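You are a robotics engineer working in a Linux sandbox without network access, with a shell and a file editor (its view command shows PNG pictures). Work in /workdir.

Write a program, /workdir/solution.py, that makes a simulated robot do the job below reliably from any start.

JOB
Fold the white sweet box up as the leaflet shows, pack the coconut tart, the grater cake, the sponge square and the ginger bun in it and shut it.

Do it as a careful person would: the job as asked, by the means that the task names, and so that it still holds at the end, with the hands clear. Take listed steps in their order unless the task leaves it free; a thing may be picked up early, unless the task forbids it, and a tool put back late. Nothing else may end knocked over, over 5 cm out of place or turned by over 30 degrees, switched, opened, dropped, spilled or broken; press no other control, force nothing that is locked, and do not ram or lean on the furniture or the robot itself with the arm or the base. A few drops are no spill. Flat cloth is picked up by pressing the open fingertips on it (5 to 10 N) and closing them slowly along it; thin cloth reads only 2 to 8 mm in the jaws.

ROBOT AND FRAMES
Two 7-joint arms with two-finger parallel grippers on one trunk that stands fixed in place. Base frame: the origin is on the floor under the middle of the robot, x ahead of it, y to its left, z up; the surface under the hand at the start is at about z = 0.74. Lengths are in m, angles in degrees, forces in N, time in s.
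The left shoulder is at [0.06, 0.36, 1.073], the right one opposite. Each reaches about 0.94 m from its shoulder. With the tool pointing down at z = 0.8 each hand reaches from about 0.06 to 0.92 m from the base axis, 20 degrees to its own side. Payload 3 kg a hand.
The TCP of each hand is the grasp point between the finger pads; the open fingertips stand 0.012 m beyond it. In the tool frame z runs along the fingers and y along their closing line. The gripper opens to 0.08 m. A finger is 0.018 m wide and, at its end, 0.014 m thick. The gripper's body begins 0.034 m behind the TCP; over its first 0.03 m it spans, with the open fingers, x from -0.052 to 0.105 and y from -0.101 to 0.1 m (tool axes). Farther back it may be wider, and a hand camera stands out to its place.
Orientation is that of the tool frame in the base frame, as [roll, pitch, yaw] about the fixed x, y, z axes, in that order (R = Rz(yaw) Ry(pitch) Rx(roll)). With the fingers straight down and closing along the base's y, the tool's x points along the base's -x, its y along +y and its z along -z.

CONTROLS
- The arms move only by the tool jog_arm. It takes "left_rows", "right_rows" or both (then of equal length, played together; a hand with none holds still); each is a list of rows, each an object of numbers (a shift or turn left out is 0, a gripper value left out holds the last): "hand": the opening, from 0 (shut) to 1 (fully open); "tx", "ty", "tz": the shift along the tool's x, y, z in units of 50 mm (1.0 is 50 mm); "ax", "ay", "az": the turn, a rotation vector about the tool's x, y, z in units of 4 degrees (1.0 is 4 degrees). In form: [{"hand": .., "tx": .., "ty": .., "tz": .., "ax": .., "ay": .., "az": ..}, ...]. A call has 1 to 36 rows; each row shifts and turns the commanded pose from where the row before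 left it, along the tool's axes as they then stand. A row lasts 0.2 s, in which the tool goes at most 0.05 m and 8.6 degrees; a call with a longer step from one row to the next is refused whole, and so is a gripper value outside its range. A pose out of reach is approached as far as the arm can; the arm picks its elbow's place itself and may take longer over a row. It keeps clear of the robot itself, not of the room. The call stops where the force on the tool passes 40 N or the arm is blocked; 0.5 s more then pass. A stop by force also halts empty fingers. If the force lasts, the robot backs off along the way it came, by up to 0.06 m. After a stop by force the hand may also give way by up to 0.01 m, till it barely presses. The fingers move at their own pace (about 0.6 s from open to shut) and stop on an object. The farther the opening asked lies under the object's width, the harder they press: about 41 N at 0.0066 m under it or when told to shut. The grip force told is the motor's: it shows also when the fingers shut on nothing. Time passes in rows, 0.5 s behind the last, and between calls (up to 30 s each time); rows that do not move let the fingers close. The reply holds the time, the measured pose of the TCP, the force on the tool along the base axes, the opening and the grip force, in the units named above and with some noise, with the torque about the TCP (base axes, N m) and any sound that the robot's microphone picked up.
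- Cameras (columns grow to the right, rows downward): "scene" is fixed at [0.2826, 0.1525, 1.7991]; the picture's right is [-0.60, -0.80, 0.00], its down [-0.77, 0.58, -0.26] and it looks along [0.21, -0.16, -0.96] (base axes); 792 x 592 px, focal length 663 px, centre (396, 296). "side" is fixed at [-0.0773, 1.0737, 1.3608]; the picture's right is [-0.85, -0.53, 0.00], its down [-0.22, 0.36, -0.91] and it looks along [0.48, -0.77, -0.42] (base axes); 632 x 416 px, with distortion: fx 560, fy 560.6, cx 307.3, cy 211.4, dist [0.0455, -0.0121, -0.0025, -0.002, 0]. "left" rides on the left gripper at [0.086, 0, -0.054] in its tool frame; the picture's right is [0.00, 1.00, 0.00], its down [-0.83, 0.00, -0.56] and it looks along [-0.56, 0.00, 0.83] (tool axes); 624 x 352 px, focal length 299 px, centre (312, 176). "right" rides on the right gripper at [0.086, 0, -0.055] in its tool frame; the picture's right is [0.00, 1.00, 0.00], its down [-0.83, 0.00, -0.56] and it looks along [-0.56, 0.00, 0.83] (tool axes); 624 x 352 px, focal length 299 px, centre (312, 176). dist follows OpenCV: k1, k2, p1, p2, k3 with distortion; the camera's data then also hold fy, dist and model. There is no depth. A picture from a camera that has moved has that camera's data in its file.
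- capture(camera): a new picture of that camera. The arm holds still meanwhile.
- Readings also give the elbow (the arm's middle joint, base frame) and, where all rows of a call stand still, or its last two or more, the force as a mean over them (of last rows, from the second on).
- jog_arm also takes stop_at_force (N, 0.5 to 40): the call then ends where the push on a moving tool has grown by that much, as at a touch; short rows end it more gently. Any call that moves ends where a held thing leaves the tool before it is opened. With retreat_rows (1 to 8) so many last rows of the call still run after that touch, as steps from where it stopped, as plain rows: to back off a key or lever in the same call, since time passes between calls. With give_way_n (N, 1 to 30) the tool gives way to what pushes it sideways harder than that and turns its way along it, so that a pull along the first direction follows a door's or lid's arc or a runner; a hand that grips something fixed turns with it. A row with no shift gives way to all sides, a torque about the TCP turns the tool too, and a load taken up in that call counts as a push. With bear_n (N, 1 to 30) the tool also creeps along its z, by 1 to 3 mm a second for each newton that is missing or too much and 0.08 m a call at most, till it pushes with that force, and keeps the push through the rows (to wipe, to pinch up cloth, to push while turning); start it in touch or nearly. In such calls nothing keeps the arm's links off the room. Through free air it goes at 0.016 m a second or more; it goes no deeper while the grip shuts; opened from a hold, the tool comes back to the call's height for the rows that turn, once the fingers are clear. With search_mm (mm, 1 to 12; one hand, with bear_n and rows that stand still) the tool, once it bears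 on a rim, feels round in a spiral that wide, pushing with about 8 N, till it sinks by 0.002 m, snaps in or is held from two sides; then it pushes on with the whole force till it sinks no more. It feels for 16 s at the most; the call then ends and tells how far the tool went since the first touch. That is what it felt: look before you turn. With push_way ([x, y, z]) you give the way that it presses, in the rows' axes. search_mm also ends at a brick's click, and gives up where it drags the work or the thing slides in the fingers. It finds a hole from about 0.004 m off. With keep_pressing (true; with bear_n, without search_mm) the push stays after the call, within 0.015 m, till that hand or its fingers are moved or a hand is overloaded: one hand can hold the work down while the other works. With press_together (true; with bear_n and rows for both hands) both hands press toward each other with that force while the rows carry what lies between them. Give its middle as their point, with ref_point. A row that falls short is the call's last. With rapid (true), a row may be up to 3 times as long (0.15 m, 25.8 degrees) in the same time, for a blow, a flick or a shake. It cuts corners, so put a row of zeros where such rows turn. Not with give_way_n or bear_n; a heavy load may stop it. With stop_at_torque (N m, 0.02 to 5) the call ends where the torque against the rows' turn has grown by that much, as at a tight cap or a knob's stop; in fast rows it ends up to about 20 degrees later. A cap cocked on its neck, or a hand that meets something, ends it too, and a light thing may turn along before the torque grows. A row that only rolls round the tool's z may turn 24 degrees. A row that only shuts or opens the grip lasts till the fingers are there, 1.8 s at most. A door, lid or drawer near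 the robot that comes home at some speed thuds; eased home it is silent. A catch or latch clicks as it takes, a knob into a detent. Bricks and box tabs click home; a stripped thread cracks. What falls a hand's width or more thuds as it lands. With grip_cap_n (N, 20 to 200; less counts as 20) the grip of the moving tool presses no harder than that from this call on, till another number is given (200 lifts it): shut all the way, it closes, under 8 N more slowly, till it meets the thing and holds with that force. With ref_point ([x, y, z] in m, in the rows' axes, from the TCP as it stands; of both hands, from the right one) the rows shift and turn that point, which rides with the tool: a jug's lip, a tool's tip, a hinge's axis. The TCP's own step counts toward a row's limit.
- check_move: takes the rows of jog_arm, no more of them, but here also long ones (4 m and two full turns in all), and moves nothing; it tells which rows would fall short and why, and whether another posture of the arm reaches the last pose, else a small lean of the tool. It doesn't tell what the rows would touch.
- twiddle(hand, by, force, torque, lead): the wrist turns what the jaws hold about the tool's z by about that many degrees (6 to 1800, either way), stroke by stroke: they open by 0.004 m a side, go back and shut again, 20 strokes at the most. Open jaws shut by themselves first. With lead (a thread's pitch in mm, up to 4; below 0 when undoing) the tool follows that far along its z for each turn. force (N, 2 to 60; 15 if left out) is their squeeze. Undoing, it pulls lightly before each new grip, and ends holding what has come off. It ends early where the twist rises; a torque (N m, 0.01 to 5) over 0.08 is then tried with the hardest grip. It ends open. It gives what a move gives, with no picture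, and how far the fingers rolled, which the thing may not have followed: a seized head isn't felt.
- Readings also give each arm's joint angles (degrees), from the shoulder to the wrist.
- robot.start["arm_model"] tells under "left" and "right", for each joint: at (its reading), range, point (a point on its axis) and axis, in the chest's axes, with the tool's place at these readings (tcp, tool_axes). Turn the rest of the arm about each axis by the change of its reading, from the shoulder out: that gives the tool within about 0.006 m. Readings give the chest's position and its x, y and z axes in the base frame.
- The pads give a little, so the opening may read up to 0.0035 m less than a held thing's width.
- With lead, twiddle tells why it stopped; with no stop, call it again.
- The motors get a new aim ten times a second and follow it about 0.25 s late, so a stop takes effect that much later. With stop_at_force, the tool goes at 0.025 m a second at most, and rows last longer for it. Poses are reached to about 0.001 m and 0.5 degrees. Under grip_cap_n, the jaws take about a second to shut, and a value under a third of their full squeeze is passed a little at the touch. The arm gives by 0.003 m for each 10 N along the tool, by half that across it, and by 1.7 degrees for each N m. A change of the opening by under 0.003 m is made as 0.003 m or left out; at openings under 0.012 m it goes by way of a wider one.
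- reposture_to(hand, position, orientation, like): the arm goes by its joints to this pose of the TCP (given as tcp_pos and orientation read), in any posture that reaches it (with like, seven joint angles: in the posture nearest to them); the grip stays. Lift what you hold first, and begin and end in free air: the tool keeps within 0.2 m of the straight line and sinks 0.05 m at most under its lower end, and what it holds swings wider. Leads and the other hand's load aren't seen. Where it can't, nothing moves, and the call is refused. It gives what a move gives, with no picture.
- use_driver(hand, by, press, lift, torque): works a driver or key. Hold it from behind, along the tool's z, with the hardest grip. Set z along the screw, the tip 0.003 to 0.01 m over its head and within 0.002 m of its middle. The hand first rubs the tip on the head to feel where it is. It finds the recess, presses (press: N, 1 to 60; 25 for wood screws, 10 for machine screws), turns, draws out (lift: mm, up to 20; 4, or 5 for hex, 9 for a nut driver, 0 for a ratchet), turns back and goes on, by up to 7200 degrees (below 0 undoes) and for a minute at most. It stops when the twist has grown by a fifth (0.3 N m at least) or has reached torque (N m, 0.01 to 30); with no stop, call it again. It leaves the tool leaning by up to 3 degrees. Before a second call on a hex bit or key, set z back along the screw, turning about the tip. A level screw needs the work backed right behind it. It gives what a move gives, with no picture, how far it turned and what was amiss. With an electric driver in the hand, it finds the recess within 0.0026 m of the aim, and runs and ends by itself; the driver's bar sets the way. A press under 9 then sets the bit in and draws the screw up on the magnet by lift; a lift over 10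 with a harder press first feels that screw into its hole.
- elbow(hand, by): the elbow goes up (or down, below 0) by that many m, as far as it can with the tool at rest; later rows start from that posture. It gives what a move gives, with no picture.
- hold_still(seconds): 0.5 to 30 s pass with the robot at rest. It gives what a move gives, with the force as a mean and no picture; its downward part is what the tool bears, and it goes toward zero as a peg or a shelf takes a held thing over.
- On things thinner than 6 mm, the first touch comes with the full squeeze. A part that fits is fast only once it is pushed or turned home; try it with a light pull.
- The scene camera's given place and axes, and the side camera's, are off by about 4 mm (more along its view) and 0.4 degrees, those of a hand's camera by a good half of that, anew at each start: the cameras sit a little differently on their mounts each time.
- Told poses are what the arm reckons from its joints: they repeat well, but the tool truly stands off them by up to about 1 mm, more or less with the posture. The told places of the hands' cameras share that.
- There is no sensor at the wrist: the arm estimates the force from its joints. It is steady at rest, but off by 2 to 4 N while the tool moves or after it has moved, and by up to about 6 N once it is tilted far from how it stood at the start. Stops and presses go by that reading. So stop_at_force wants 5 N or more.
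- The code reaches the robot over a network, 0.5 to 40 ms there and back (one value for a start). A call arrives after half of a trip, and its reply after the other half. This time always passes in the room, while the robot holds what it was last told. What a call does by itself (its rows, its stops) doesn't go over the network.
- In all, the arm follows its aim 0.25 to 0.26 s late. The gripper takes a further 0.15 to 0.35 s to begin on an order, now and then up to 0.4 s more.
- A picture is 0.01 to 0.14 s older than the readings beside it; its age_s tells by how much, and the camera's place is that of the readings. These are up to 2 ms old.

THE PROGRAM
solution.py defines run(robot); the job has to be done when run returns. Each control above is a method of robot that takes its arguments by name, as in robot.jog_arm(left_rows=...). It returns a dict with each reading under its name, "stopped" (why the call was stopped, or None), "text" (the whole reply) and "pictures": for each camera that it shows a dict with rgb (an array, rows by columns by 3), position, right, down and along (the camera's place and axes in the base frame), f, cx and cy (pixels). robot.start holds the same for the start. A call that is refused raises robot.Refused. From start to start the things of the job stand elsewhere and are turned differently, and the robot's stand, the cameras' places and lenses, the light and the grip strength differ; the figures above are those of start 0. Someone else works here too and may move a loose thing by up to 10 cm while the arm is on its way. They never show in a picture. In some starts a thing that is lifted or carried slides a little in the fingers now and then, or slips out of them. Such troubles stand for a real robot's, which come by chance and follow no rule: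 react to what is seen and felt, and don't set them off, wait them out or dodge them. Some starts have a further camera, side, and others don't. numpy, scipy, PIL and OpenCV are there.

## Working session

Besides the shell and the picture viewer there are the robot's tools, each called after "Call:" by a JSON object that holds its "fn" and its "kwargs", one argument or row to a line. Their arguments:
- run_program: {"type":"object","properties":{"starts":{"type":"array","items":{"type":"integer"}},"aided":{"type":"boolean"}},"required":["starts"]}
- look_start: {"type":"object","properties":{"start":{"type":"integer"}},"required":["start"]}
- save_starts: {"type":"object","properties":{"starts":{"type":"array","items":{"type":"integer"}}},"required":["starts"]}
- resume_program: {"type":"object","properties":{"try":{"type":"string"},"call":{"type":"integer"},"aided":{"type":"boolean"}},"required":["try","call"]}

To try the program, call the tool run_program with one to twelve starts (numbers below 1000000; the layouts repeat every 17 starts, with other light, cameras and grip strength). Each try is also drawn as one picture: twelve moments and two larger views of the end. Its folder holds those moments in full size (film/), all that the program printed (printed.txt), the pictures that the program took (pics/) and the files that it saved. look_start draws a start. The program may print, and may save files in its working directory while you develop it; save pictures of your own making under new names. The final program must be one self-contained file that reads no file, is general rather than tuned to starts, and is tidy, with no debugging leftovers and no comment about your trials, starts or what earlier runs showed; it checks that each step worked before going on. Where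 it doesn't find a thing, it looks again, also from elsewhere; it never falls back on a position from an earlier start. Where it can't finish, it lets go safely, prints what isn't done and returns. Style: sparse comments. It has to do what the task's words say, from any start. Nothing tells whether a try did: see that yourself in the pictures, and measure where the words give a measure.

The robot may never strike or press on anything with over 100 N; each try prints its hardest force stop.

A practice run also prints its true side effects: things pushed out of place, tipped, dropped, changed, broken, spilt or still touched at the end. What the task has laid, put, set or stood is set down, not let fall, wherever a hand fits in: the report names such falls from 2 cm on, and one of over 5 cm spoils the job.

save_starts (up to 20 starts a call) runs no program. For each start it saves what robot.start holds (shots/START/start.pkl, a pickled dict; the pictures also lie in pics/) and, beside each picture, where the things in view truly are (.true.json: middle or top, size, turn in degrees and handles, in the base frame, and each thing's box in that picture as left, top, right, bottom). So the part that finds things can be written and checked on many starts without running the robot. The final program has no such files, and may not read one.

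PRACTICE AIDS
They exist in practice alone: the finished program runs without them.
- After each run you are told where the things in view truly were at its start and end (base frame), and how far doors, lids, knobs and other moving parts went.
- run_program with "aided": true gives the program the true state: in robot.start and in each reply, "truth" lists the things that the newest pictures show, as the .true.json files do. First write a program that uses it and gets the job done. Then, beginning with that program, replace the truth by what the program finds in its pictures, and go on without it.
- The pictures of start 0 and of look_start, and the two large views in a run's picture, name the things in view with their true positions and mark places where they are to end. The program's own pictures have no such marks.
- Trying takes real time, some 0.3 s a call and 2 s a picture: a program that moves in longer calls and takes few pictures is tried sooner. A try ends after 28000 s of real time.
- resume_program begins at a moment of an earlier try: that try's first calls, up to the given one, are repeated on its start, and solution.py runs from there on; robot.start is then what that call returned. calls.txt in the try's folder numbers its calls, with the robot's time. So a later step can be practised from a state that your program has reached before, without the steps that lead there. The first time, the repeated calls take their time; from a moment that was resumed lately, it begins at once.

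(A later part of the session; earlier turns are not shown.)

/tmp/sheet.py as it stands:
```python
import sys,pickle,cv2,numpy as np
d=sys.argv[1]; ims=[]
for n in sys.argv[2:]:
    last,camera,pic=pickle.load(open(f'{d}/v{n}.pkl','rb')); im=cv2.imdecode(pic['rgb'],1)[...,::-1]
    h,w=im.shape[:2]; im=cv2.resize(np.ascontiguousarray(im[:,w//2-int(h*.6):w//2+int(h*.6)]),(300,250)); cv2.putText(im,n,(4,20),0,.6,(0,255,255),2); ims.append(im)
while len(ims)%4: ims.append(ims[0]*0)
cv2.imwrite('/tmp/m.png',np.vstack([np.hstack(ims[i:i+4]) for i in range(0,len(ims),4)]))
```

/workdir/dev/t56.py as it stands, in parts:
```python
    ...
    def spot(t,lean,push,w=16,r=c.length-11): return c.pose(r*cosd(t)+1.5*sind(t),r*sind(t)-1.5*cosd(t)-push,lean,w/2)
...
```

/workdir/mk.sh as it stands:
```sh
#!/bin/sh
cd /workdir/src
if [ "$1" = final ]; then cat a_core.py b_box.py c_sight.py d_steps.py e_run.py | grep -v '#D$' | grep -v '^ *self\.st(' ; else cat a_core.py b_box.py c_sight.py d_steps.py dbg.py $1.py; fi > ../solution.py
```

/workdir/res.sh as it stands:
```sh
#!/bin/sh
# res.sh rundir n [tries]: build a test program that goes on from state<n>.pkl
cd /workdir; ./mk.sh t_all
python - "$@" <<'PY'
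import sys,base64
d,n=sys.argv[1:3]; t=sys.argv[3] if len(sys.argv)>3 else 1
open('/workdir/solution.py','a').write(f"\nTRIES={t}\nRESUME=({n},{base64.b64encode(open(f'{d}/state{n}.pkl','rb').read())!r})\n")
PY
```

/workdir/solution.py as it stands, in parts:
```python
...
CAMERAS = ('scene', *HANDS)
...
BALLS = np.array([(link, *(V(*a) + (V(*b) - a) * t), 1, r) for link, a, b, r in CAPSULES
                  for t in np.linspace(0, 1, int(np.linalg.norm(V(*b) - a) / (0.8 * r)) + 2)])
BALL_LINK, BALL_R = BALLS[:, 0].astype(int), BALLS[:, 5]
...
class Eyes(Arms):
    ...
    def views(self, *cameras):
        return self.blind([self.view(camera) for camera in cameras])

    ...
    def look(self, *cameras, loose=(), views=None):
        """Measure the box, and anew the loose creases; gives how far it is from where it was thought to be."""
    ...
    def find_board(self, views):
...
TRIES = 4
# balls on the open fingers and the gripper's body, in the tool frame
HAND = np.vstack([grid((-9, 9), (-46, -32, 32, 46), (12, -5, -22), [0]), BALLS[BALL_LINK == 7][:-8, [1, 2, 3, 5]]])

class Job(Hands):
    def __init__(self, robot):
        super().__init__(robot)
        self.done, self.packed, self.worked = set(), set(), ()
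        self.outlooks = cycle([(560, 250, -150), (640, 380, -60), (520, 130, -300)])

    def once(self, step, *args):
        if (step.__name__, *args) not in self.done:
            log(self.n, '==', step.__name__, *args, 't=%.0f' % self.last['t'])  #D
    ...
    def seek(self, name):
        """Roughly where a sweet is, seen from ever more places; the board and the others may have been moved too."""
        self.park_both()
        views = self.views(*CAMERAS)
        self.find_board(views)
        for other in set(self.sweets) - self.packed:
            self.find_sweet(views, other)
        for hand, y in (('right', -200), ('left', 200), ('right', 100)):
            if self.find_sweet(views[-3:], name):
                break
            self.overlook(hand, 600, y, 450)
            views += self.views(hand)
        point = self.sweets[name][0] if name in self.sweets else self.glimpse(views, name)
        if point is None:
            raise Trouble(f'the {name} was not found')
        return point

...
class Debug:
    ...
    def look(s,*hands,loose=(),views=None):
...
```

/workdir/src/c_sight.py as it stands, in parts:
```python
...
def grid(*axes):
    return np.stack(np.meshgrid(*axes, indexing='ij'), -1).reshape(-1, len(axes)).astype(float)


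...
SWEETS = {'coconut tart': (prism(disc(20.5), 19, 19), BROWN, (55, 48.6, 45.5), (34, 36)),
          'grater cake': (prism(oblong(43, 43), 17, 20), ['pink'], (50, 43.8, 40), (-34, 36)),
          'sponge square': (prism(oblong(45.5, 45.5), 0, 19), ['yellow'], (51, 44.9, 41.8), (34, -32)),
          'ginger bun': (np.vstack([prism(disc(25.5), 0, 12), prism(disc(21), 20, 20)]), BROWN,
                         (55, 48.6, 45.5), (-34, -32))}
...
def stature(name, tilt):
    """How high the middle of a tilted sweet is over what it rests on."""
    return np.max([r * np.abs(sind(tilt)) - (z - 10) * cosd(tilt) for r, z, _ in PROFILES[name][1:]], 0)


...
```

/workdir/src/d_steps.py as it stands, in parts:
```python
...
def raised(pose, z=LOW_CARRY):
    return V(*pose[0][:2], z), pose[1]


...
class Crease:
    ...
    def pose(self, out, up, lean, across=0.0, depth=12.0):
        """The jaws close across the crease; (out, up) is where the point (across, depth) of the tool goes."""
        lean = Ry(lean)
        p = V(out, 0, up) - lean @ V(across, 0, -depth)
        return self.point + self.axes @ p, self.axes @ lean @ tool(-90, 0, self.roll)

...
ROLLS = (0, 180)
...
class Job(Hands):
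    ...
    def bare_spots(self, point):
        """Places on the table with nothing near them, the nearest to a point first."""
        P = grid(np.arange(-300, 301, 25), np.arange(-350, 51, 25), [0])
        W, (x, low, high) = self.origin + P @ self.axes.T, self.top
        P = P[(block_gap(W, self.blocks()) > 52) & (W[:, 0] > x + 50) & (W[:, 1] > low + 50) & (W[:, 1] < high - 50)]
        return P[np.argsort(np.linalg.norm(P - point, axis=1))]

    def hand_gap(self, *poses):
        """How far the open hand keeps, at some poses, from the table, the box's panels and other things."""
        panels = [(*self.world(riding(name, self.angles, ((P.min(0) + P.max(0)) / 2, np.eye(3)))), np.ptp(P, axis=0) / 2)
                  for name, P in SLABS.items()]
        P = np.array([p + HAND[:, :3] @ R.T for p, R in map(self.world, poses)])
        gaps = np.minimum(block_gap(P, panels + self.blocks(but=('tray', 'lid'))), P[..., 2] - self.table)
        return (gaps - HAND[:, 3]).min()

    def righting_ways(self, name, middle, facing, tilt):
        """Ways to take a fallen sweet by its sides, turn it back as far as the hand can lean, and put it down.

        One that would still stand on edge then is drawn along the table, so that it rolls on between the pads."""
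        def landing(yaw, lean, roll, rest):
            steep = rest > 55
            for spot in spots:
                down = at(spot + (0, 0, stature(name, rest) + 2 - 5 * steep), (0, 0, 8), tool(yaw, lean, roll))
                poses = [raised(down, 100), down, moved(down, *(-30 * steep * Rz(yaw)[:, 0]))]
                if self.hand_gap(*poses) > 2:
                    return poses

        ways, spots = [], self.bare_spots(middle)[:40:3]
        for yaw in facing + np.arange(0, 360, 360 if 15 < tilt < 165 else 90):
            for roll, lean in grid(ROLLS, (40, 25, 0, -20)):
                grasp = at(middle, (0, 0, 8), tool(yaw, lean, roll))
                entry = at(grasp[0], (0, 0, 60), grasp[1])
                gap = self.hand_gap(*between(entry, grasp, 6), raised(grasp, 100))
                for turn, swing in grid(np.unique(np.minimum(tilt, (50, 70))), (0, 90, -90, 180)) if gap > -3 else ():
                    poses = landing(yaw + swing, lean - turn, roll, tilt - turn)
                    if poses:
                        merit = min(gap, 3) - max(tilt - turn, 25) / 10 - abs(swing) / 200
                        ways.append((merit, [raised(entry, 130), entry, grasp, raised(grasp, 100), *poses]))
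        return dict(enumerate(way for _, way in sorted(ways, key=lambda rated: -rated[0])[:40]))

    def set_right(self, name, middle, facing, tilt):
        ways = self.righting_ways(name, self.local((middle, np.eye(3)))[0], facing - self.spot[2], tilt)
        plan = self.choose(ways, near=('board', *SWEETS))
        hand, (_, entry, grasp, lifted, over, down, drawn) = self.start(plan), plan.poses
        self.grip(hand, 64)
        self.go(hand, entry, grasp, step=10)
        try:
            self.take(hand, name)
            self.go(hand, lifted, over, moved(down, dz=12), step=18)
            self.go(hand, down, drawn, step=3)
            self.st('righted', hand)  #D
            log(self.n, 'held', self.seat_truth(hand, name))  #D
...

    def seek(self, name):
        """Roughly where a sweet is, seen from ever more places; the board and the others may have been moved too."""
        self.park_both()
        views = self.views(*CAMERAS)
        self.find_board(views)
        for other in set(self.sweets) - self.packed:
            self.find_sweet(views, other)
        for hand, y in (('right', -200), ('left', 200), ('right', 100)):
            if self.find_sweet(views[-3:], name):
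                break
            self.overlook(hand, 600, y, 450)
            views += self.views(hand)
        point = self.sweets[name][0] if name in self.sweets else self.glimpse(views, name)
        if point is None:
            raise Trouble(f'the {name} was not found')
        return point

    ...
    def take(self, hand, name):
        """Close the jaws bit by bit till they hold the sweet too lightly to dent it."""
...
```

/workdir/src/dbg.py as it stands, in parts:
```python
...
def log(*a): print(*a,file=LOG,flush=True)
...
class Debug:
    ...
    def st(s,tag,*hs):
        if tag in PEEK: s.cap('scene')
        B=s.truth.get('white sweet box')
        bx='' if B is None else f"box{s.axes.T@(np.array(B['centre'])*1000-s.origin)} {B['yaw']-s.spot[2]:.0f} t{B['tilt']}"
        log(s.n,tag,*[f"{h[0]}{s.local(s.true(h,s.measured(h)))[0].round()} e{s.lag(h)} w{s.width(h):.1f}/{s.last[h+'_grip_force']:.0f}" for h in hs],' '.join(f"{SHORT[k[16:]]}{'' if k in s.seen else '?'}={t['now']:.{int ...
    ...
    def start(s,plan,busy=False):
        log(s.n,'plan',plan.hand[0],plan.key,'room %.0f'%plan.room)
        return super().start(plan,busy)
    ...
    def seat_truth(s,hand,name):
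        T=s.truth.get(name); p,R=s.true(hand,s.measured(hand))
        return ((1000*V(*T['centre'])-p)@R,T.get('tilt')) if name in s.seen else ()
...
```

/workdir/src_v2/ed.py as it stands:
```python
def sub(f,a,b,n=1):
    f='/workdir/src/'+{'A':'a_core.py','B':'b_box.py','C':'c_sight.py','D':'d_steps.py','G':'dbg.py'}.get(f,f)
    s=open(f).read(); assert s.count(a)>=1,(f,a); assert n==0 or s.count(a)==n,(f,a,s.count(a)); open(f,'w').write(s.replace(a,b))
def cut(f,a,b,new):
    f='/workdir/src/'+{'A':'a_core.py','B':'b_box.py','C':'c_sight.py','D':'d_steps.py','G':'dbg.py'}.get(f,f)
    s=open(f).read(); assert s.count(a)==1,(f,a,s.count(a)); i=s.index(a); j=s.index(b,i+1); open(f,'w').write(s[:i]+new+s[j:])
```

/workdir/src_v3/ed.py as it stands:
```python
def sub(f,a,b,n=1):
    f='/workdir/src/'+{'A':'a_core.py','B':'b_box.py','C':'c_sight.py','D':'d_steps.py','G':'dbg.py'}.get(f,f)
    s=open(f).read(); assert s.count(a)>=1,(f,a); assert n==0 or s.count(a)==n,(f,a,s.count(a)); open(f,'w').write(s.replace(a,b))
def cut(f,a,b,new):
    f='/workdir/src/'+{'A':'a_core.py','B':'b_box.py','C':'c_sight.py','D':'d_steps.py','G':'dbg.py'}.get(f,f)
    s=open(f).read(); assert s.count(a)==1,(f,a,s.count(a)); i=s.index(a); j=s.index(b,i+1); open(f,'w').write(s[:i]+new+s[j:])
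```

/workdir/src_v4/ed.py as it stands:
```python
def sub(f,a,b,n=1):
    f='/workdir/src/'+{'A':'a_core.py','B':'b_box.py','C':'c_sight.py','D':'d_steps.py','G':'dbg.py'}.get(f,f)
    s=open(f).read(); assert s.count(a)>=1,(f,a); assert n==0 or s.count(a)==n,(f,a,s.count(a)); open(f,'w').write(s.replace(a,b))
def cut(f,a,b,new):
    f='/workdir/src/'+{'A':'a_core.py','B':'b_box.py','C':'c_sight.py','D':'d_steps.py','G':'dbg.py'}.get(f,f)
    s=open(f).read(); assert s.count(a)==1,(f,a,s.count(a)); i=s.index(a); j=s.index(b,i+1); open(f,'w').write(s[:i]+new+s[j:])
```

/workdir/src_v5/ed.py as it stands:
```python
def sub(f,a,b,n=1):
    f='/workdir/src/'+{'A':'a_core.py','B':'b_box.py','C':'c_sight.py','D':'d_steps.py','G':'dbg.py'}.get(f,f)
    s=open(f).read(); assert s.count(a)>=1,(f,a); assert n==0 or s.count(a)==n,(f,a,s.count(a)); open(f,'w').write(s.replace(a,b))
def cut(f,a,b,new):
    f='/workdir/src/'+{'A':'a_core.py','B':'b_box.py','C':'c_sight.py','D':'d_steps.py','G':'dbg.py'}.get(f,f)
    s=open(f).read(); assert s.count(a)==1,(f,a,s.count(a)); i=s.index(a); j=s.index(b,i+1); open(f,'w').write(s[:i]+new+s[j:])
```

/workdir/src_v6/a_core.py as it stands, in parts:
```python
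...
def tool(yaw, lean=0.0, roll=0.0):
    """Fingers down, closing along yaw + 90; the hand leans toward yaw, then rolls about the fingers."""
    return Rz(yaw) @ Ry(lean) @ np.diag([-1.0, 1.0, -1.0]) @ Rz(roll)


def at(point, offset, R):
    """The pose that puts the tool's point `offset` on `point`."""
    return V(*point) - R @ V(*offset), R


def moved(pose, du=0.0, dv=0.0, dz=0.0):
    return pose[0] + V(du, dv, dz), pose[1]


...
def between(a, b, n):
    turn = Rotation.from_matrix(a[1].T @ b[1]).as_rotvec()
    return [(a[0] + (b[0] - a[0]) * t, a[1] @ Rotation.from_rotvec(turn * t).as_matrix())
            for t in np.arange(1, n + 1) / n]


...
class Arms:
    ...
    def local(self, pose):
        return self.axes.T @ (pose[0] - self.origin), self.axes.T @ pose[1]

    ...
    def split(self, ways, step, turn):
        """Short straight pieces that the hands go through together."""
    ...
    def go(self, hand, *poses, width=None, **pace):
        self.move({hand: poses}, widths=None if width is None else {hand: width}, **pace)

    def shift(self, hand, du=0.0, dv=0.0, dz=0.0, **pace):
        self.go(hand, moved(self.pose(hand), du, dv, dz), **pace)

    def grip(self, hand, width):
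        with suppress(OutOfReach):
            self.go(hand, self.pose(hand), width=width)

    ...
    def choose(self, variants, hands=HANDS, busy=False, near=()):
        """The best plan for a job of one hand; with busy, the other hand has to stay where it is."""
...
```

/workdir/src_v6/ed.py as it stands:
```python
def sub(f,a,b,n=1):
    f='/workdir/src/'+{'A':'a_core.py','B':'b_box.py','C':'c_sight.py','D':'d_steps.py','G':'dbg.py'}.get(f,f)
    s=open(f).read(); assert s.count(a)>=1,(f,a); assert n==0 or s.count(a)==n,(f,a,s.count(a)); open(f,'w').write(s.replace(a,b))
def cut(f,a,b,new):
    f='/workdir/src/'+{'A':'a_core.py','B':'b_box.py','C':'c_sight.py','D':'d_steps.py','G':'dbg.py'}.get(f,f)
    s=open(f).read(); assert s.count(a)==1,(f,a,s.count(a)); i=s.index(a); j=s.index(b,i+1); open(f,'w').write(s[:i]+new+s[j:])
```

```bash
cd /workdir; PYTHONPATH=src python - <<'E'
from ed import *
cut('D',"    def righting_ways(self","    def seek(self",'''    def righting_ways(self, name, middle, facing, tilt):
        """Ways to take a fallen sweet by its sides, turn it back as far as the hand can lean, and put it down."""
        ways, spots = [], self.bare_spots(middle)[:40:3]
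        turns = [88] if tilt > 130 else np.unique(np.minimum(tilt, (50, 70)))
        for yaw in facing + np.arange(0, 360, 360 if 15 < tilt < 165 else 90):
            for roll, lean in grid(ROLLS, (40, 27, 0, -20)):
                grasp = at(middle, (0, 0, 8), tool(yaw, lean, roll))
                entry = at(grasp[0], (0, 0, 60), grasp[1])
                gap = self.hand_gap(*between(entry, grasp, 6), raised(grasp, 100))
                for turn, swing in grid(turns, (0, 90, -90, 180)) if gap > -3 else ():
                    R, z = tool(yaw + swing, lean - turn, roll), stature(name, tilt - turn) + 2 + 5 * (turn > 70)
                    ends = (at(spot + (0, 0, z), (0, 0, 8), R) for spot in spots)
                    for end in islice((end for end in ends if self.hand_gap(end) > 2), 1):
                        merit = min(gap, 3) - max(tilt - turn, 25) / 10 - abs(swing) / 200
                        ways.append((merit, [raised(entry, 130), entry, grasp, raised(grasp, 100), raised(end, 100), end]))
        return dict(enumerate(way for _, way in sorted(ways, key=lambda rated: -rated[0])[:40]))

    def set_right(self, name, middle, facing, tilt):
        ways = self.righting_ways(name, self.local((middle, np.eye(3)))[0], facing - self.spot[2], tilt)
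        plan = self.choose(ways, near=('board', *SWEETS))
        hand, (_, entry, grasp, lifted, over, end) = self.start(plan), plan.poses
        self.grip(hand, 64)
        self.go(hand, entry, grasp, step=10)
        try:
            self.take(hand, name)
            self.go(hand, lifted, over, moved(end, dz=12), step=18)
            self.go(hand, end, step=3)
            self.st('righted', hand)  #D
            log(self.n, 'held', self.seat_truth(hand, name))  #D
        finally:
            self.grip(hand, 70)
            p, R = self.pose(hand)
            self.go(hand, at(p, (0, 0, 45), R), step=10)
            self.shift(hand, dz=70)

''')
E
python /tmp/fal.py runs/167_start88 | grep -v glimpse
```

```text
  lie coconut tart [653.5 172.5   4.1 369.6  70.6] 782 [0, 782, 381]
coconut tart true tilt 72 [-243.  -84.  -25.] (array([-1.5,  0.5,  0.8]), 350, 71) 15 4.2s 1.9s 1.4s
    left 2 51 (array([107.9,  16.7,  33. ]), np.float64(27.0)) (array([  71.9, -199.5,   25.6]), np.float64(23.0)) 1.2s
  lie grater cake [526.9   0.8   0.  290.5  90.3] 910 [0, 910, 262]
grater cake true tilt 90 [ -3.  -9. -21.] (array([-0.1, -0.2,  1. ]), 271, 90) 24 5.0s 1.8s 1.2s
    right 11 51 (array([ -72.7, -105.4,   29.2]), np.float64(27.0)) (array([-125. , -121.9,   31.2]), np.float64(23.0)) 1.9s
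  lie sponge square [611.4  31.1   0.  289.3  90.1] 719 [483, 719, 482]
sponge square true tilt 90 [  7.  -8. -22.] (array([-1.6, -0.9,  1. ]), 270, 90) 23 4.0s 1.4s 1.6s
    right 10 50 (array([  17. , -105.2,   30.1]), np.float64(27.0)) (array([  75. , -196.9,   31.8]), np.float64(23.0)) 1.8s
  lie ginger bun [411.8  88.2   0.  313.1 176. ] 1689 [1658, 0, 1689]
ginger bun true tilt 176 [-1.  0. -9.] (array([-1.2,  0.2,  1. ]), 293, 176) 4 3.9s 1.7s 1.9s
    right 0 5 (array([-155. ,   17.9,   17.1]), np.float64(27.0)) (array([-218.6,  -47.2,   36.8]), np.float64(61.0)) 0.3s
```

```bash
cd /workdir; ./res.sh runs/168_start88 1057 1; echo "Bot.fold_lid_in=halt" >> solution.py
```

```text
(no output)
```

Call:
{"fn": "resume_program", "kwargs": {
  "try": "168_start88",
  "call": 1057,
  "aided": true
}}

```text
start 88: the program ran to its end; ended at 1703 s after 145 calls; force stops 0; side effects: none; picture: runs/170_start88/film.png
truly, at the start (base frame, m): white sweet box middle [0.5, 0.208, 0.741], turned -7.0 degrees; coconut tart middle [0.635, -0.133, 0.762], turned 162.0 degrees; white sweet box inside top [0.501, 0.21, 0.743], turned -7.0 degrees; grater cake middle [0.609, -0.211, 0.762], turned 166.0 degrees; sponge square middle [0.583, -0.288, 0.762], turned 157.0 degrees; ginger bun middle [0.557, -0.366, 0.762], turned 162.0 degrees; cooling board middle [0.596, -0.249, 0.746], turned 162.0 degrees; white sweet box front wall middle [0.486, 0.098, 0.741], turned to -0.0 degrees (shut 90.0, open 0.0); white sweet box left side middle [0.395, 0.221, 0.741], turned to 0.0 degrees (shut 90.0, open 0.0); white sweet box wall top middle [0.483, 0.07, 0.741], turned to -0.0 degrees (shut 90.0, open 0.0); white sweet box right side middle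 [0.606, 0.195, 0.741], turned to 0.0 degrees (shut 90.0, open 0.0); white sweet box left front ear middle [0.381, 0.11, 0.741], turned to -0.0 degrees (shut 90.0, open 0.0); white sweet box back wall middle [0.514, 0.318, 0.741], turned to -0.0 degrees (shut 90.0, open 0.0); white sweet box inner wall middle [0.48, 0.043, 0.741], turned to 0.0 degrees (shut 90.0, open 0.0); white sweet box right front ear middle [0.592, 0.083, 0.741], turned to -0.0 degrees (shut 90.0, open 0.0); white sweet box left back ear middle [0.409, 0.331, 0.741], turned to 0.0 degrees (shut 90.0, open 0.0)
truly, at the end (base frame, m): white sweet box middle [0.567, 0.124, 0.741], turned 22.0 degrees; coconut tart middle [0.585, 0.171, 0.753], turned -48.0 degrees; white sweet box inside top [0.566, 0.126, 0.743], turned 22.0 degrees; grater cake middle [0.519, 0.146, 0.753], turned 157.0 degrees; sponge square middle [0.614, 0.107, 0.753], turned 157.0 degrees; ginger bun middle [0.546, 0.082, 0.753], turned -31.0 degrees; white sweet box wall top middle [0.599, 0.047, 0.791], turned to 84.3 degrees (shut 90.0, open 0.0); white sweet box left front ear middle [0.55, 0.027, 0.767], turned to 89.6 degrees (shut 90.0, open 0.0); white sweet box inner wall middle [0.597, 0.051, 0.767], turned to 94.9 degrees (shut 90.0, open 0.0); white sweet box left side middle [0.491, 0.093, 0.766], turned to 88.9 degrees (shut 90.0, open 0.0); white sweet box front wall middle [0.6, 0.044, 0.766], turned to 89.4 degrees (shut 90.0, open 0.0); white sweet box left back ear middle [0.485, 0.181, 0.766], turned to 88.3 degrees (shut 90.0, open 0.0); white sweet box right side middle [0.643, 0.156, 0.766], turned to 89.0 degrees (shut 90.0, open 0.0); white sweet box right back ear middle [0.585, 0.223, 0.766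], turned to 88.3 degrees (shut 90.0, open 0.0); white sweet box back wall middle [0.527, 0.221, 0.758], turned to 42.7 degrees (shut 90.0, open 0.0); white sweet box left lid wing middle [0.431, 0.229, 0.857], turned to 60.4 degrees (shut 90.0, open 0.0)
truly, parts that move: white sweet box front wall turns from 90 (shut) to 0 (open) degrees: -0 at the start, -0 to 89.5 on the way, 89.4 at the end; white sweet box left side turns from 90 (shut) to 0 (open) degrees: 0 at the start, 0 to 89 on the way, 88.9 at the end; white sweet box wall top turns from 90 (shut) to 0 (open) degrees: -0 at the start, -0 to 84.3 on the way, 84.3 at the end; white sweet box right side turns from 90 (shut) to 0 (open) degrees: 0 at the start, 0 to 89 on the way, 89 at the end; white sweet box left front ear turns from 90 (shut) to 0 (open) degrees: -0 at the start, -0 to 89.6 on the way, 89.6 at the end; white sweet box back wall turns from 90 (shut) to 0 (open) degrees: -0 at the start, -0 to 43.3 on the way, 42.7 at the end; white sweet box inner wall turns from 90 (shut) to 0 (open) degrees: 0 at the start, 0 to 94.9 on the way, 94.9 at the end; white sweet box right front ear turns from 90 (shut) to 0 (open) degrees: -0 at the start, -0 to 89.6 on the way, 89.6 at the end
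```

```bash
cd /workdir; grep  "held (\|righted\|lie \|plan . [0-9]\|STOP\|TROUB\|sweet (" runs/170_start88/log.txt | cut -c1-150 | sed 's/ \(FL\|WT\).*//'| head -40
```

```text
  lie ginger bun [412.2  87.8   0.  317.8 175.7] 1301 [1271, 0, 1301]
1075 lie ('ginger bun', array([-150.8,   18.9,   10. ]), 176, array([-0.8, -0.2,  1. ]), 176)
1075 plan r 0 room 5
1093 righted r[-194. -121.   37.] e[-0.5  0.4  0.3] w48.8/1
1093 held (array([-1. ,  0.2,  8.8]), 91)
1101 plan r 0 room 60
1103 plan l 0 room 60
1105 plan r 0 room 58
  lie ginger bun [410.2 -61.8   0.  229.3  89.2] 992 [596, 992, 623]
1120 lie ('ginger bun', array([-202.7, -121.5,   26. ]), 89, array([-0.8,  0.2,  1. ]), 90)
1120 plan l 9 room 55
1139 jog_arm TEXT [] STOP stopped in row 1 (left hand): the held thing left the tool; the commanded pose is now the measured one
1141 righted l[-197. -123.   33.] e[-0.2  0.9  0.2] w48.8/1
1141 held (array([-0.4,  0. ,  8.9]), 40)
  lie ginger bun [422.  -54.    0.  204.2   2.8] 1646 [1646, 0, 1571]
1159 lie ('ginger bun', array([-189. , -118.1,   11.2]), 3, array([-0. ,  1. ,  1.2]), 0)
1162 sweet ('ginger bun', array([-188.6, -117.2,    0. ]), array([-0.,  2.]), -38, 0.75, 0)
1180 jog_arm TEXT [] STOP stopped in row 1 (right hand): the held thing left the tool; the commanded pose is now the measured one
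1202 sweet ('ginger bun', array([-34.5, -30.7,   3. ]), array([0.5, 2.2]), 31, 0.753, 0)
```

```bash
cd /workdir; grep -o "^[0-9]* \(righted\|placed\|look [a-z]* d[0-9]*\)\|box\[.*\|err\[[^]]*\]\|^[0-9]* plan.*\|^[0-9]* seat.*" runs/170_start88/log.txt | tr '\n' ';' ; python /tmp/sheet.py runs/170_start88 $(python - <<'E'
import glob
print(*[n for n in sorted(int(f.split('/v')[-1][:-4]) for f in glob.glob('/workdir/runs/170_start88/v*.pkl')) if 1070<=n][:16])
E
)
```

```text
1061 plan l (-60, 0) room 60;1065 plan l (0, 0) room 60;1067 plan r (70, 0) room 60;1075 plan r 0 room 5;1093 righted;box[ 1.1 -0.8  1. ] 0 t0;1101 plan r 0 room 60;1103 plan l 0 room 60;1105 plan r 0 room 58;1108 plan l (-60, 0) room 60;1112 plan l (0, 0) room 60;1114 plan r (70, 0) room 60;1120 plan l 9 room 55;1141 righted;box[8.5 1.9 1. ] 3 t0;1149 plan l (-60, 0) room 60;1152 plan l (0, 0) room 60;1154 plan r (70, 0) room 60;1159 plan r (np.float64(25.484553386686947), 0, 45) room 51;1188 look slr d10;err[-0.7  0.  -0.4];1189 seat ginger bun 12 0 (array([ 1.9, -0. ,  5.1]), 0);1194 seat ginger bun 0 (array([ 1.3, -0. ,  5.1]), 0);1196 placed;box[ 0.6 -0.3  1. ] 1 t0;1201 look slr d1;err[-0.2  1.8  0.1];
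```

View /workdir/runs/170_start88/film.png

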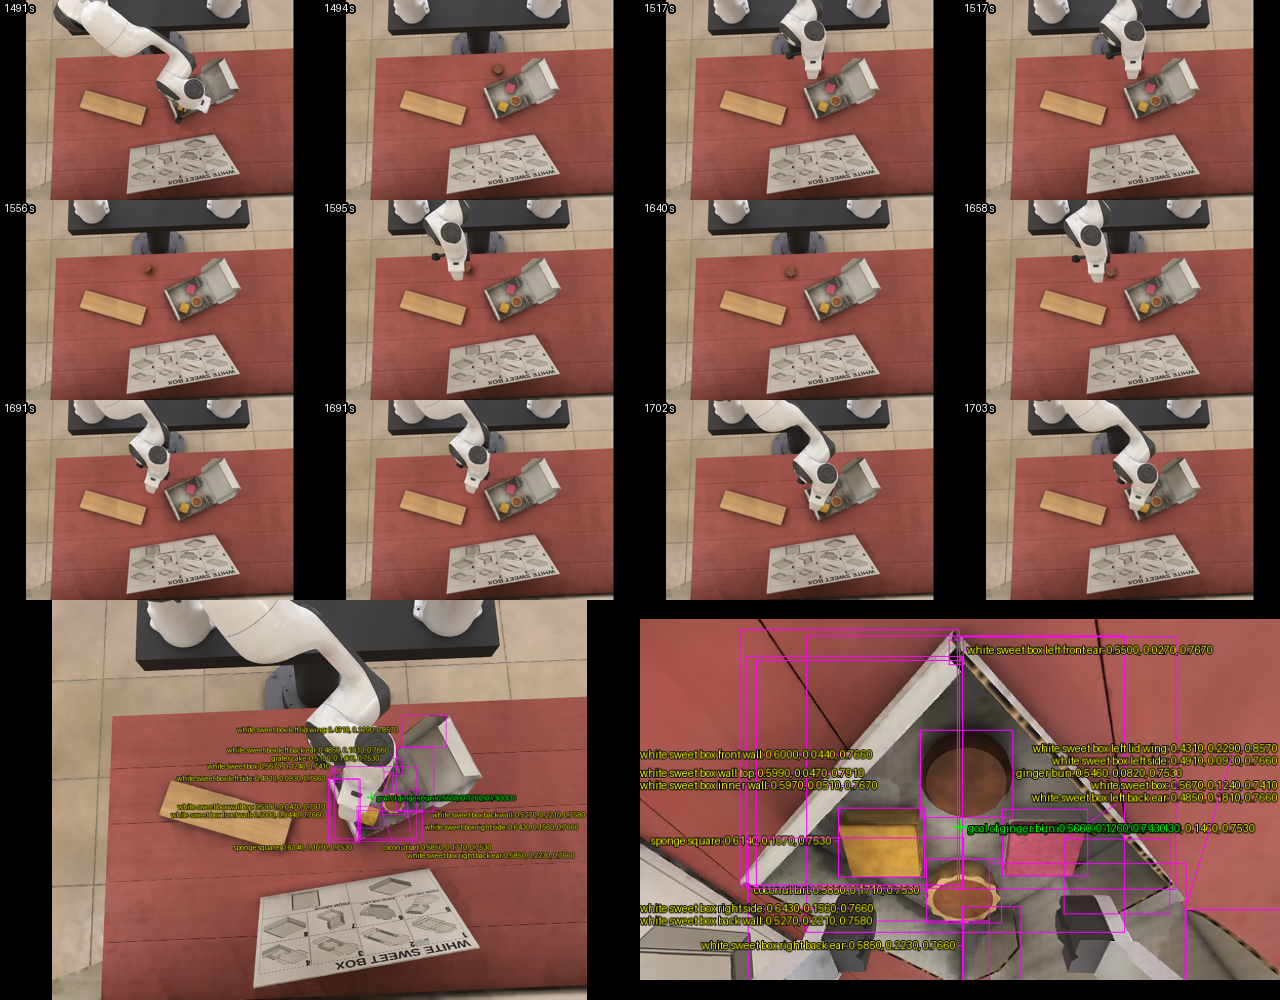

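```bash
cd /workdir; PYTHONPATH=src python - <<'E'
from ed import *
cut('D',"    def righting_ways(self","    def set_right(self",'''    def righting_ways(self, name, middle, facing, tilt):
        """Ways to take a fallen sweet by its sides, turn it back as far as the hand can lean, and put it down."""
        ways, spots = [], self.bare_spots(middle)[:60:4]
        turns = [88] if tilt > 130 else np.unique(np.minimum(tilt, (50, 70)))
        for yaw in facing + np.arange(0, 360, 360 if 15 < tilt < 165 else 90):
            for roll, lean in grid(ROLLS, (40, 27, 0, -20)):
                grasp = at(middle, (0, 0, 8), tool(yaw, lean, roll))
                entry, lifted = at(grasp[0], (0, 0, 60), grasp[1]), raised(grasp, 100)
                gap = self.hand_gap(*between(entry, grasp, 6), lifted)
                for turn, swing in grid(turns, (0, 90, -90, 180)) if gap > -3 else ():
                    R, z = tool(yaw + swing, lean - turn, roll), stature(name, tilt - turn) + 2 + 5 * (turn > 70)
                    for end in (at(spot + (0, 0, z), (0, 0, 8), R) for spot in spots):
                        if self.hand_gap(end, *between(lifted, raised(end, 100), 6)) > 2:
                            merit = min(gap, 3) - max(tilt - turn, 25) / 10 - abs(swing) / 200
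                            ways.append((merit, [raised(entry, 130), entry, grasp, lifted, raised(end, 100), end]))
                            break
        return dict(enumerate(way for _, way in sorted(ways, key=lambda rated: -rated[0])[:40]))

''')
cut('D',"# balls on the open fingers","class Job",'''# balls on the open fingers, the gripper's body and the wrist, in the tool frame
HAND = np.vstack([grid((-9, 9), (-46, -32, 32, 46), (12, -5, -22), [0]), BALLS[BALL_LINK == 7][:-8, [1, 2, 3, 5]],
                  (0, 0, -135, 62), (0, 0, -190, 80)])


''')
sub('D','''        views = self.views(*CAMERAS)
        self.find_board(views)
''','''        views = self.views(*CAMERAS)
        self.look(views=views)
        self.find_board(views)
''')
E
python /tmp/fal.py runs/167_start88 | grep -v "glimpse\|  lie"; ./mk.sh t_all; echo TRIES=4 >> solution.py
```

```text
coconut tart true tilt 72 [-243.  -84.  -25.] (array([-1.5,  0.5,  0.8]), 350, 71) 7 3.3s 1.1s 0.9s
    left 0 51 (array([107.9,  16.7,  33. ]), np.float64(27.0)) (array([  96.9, -174.5,   25.6]), np.float64(23.0)) 0.4s
grater cake true tilt 90 [ -3.  -9. -21.] (array([-0.1, -0.2,  1. ]), 271, 90) 24 5.1s 1.9s 2.1s
    right 11 51 (array([ -72.7, -105.4,   29.2]), np.float64(27.0)) (array([-100. , -171.9,   31.2]), np.float64(23.0)) 2.5s
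sponge square true tilt 90 [  7.  -8. -22.] (array([-1.6, -0.9,  1. ]), 270, 90) 24 4.8s 1.9s 1.8s
    right 11 44 (array([  17. , -105.2,   30.1]), np.float64(27.0)) (array([  25. , -146.9,   31.8]), np.float64(23.0)) 2.0s
ginger bun true tilt 176 [-1.  0. -9.] (array([-1.2,  0.2,  1. ]), 293, 176) 4 5.3s 1.4s 2.5s
    right 0 5 (array([-155. ,   17.9,   17.1]), np.float64(27.0)) (array([-218.6, -197.2,   36.8]), np.float64(61.0)) 0.3s
```

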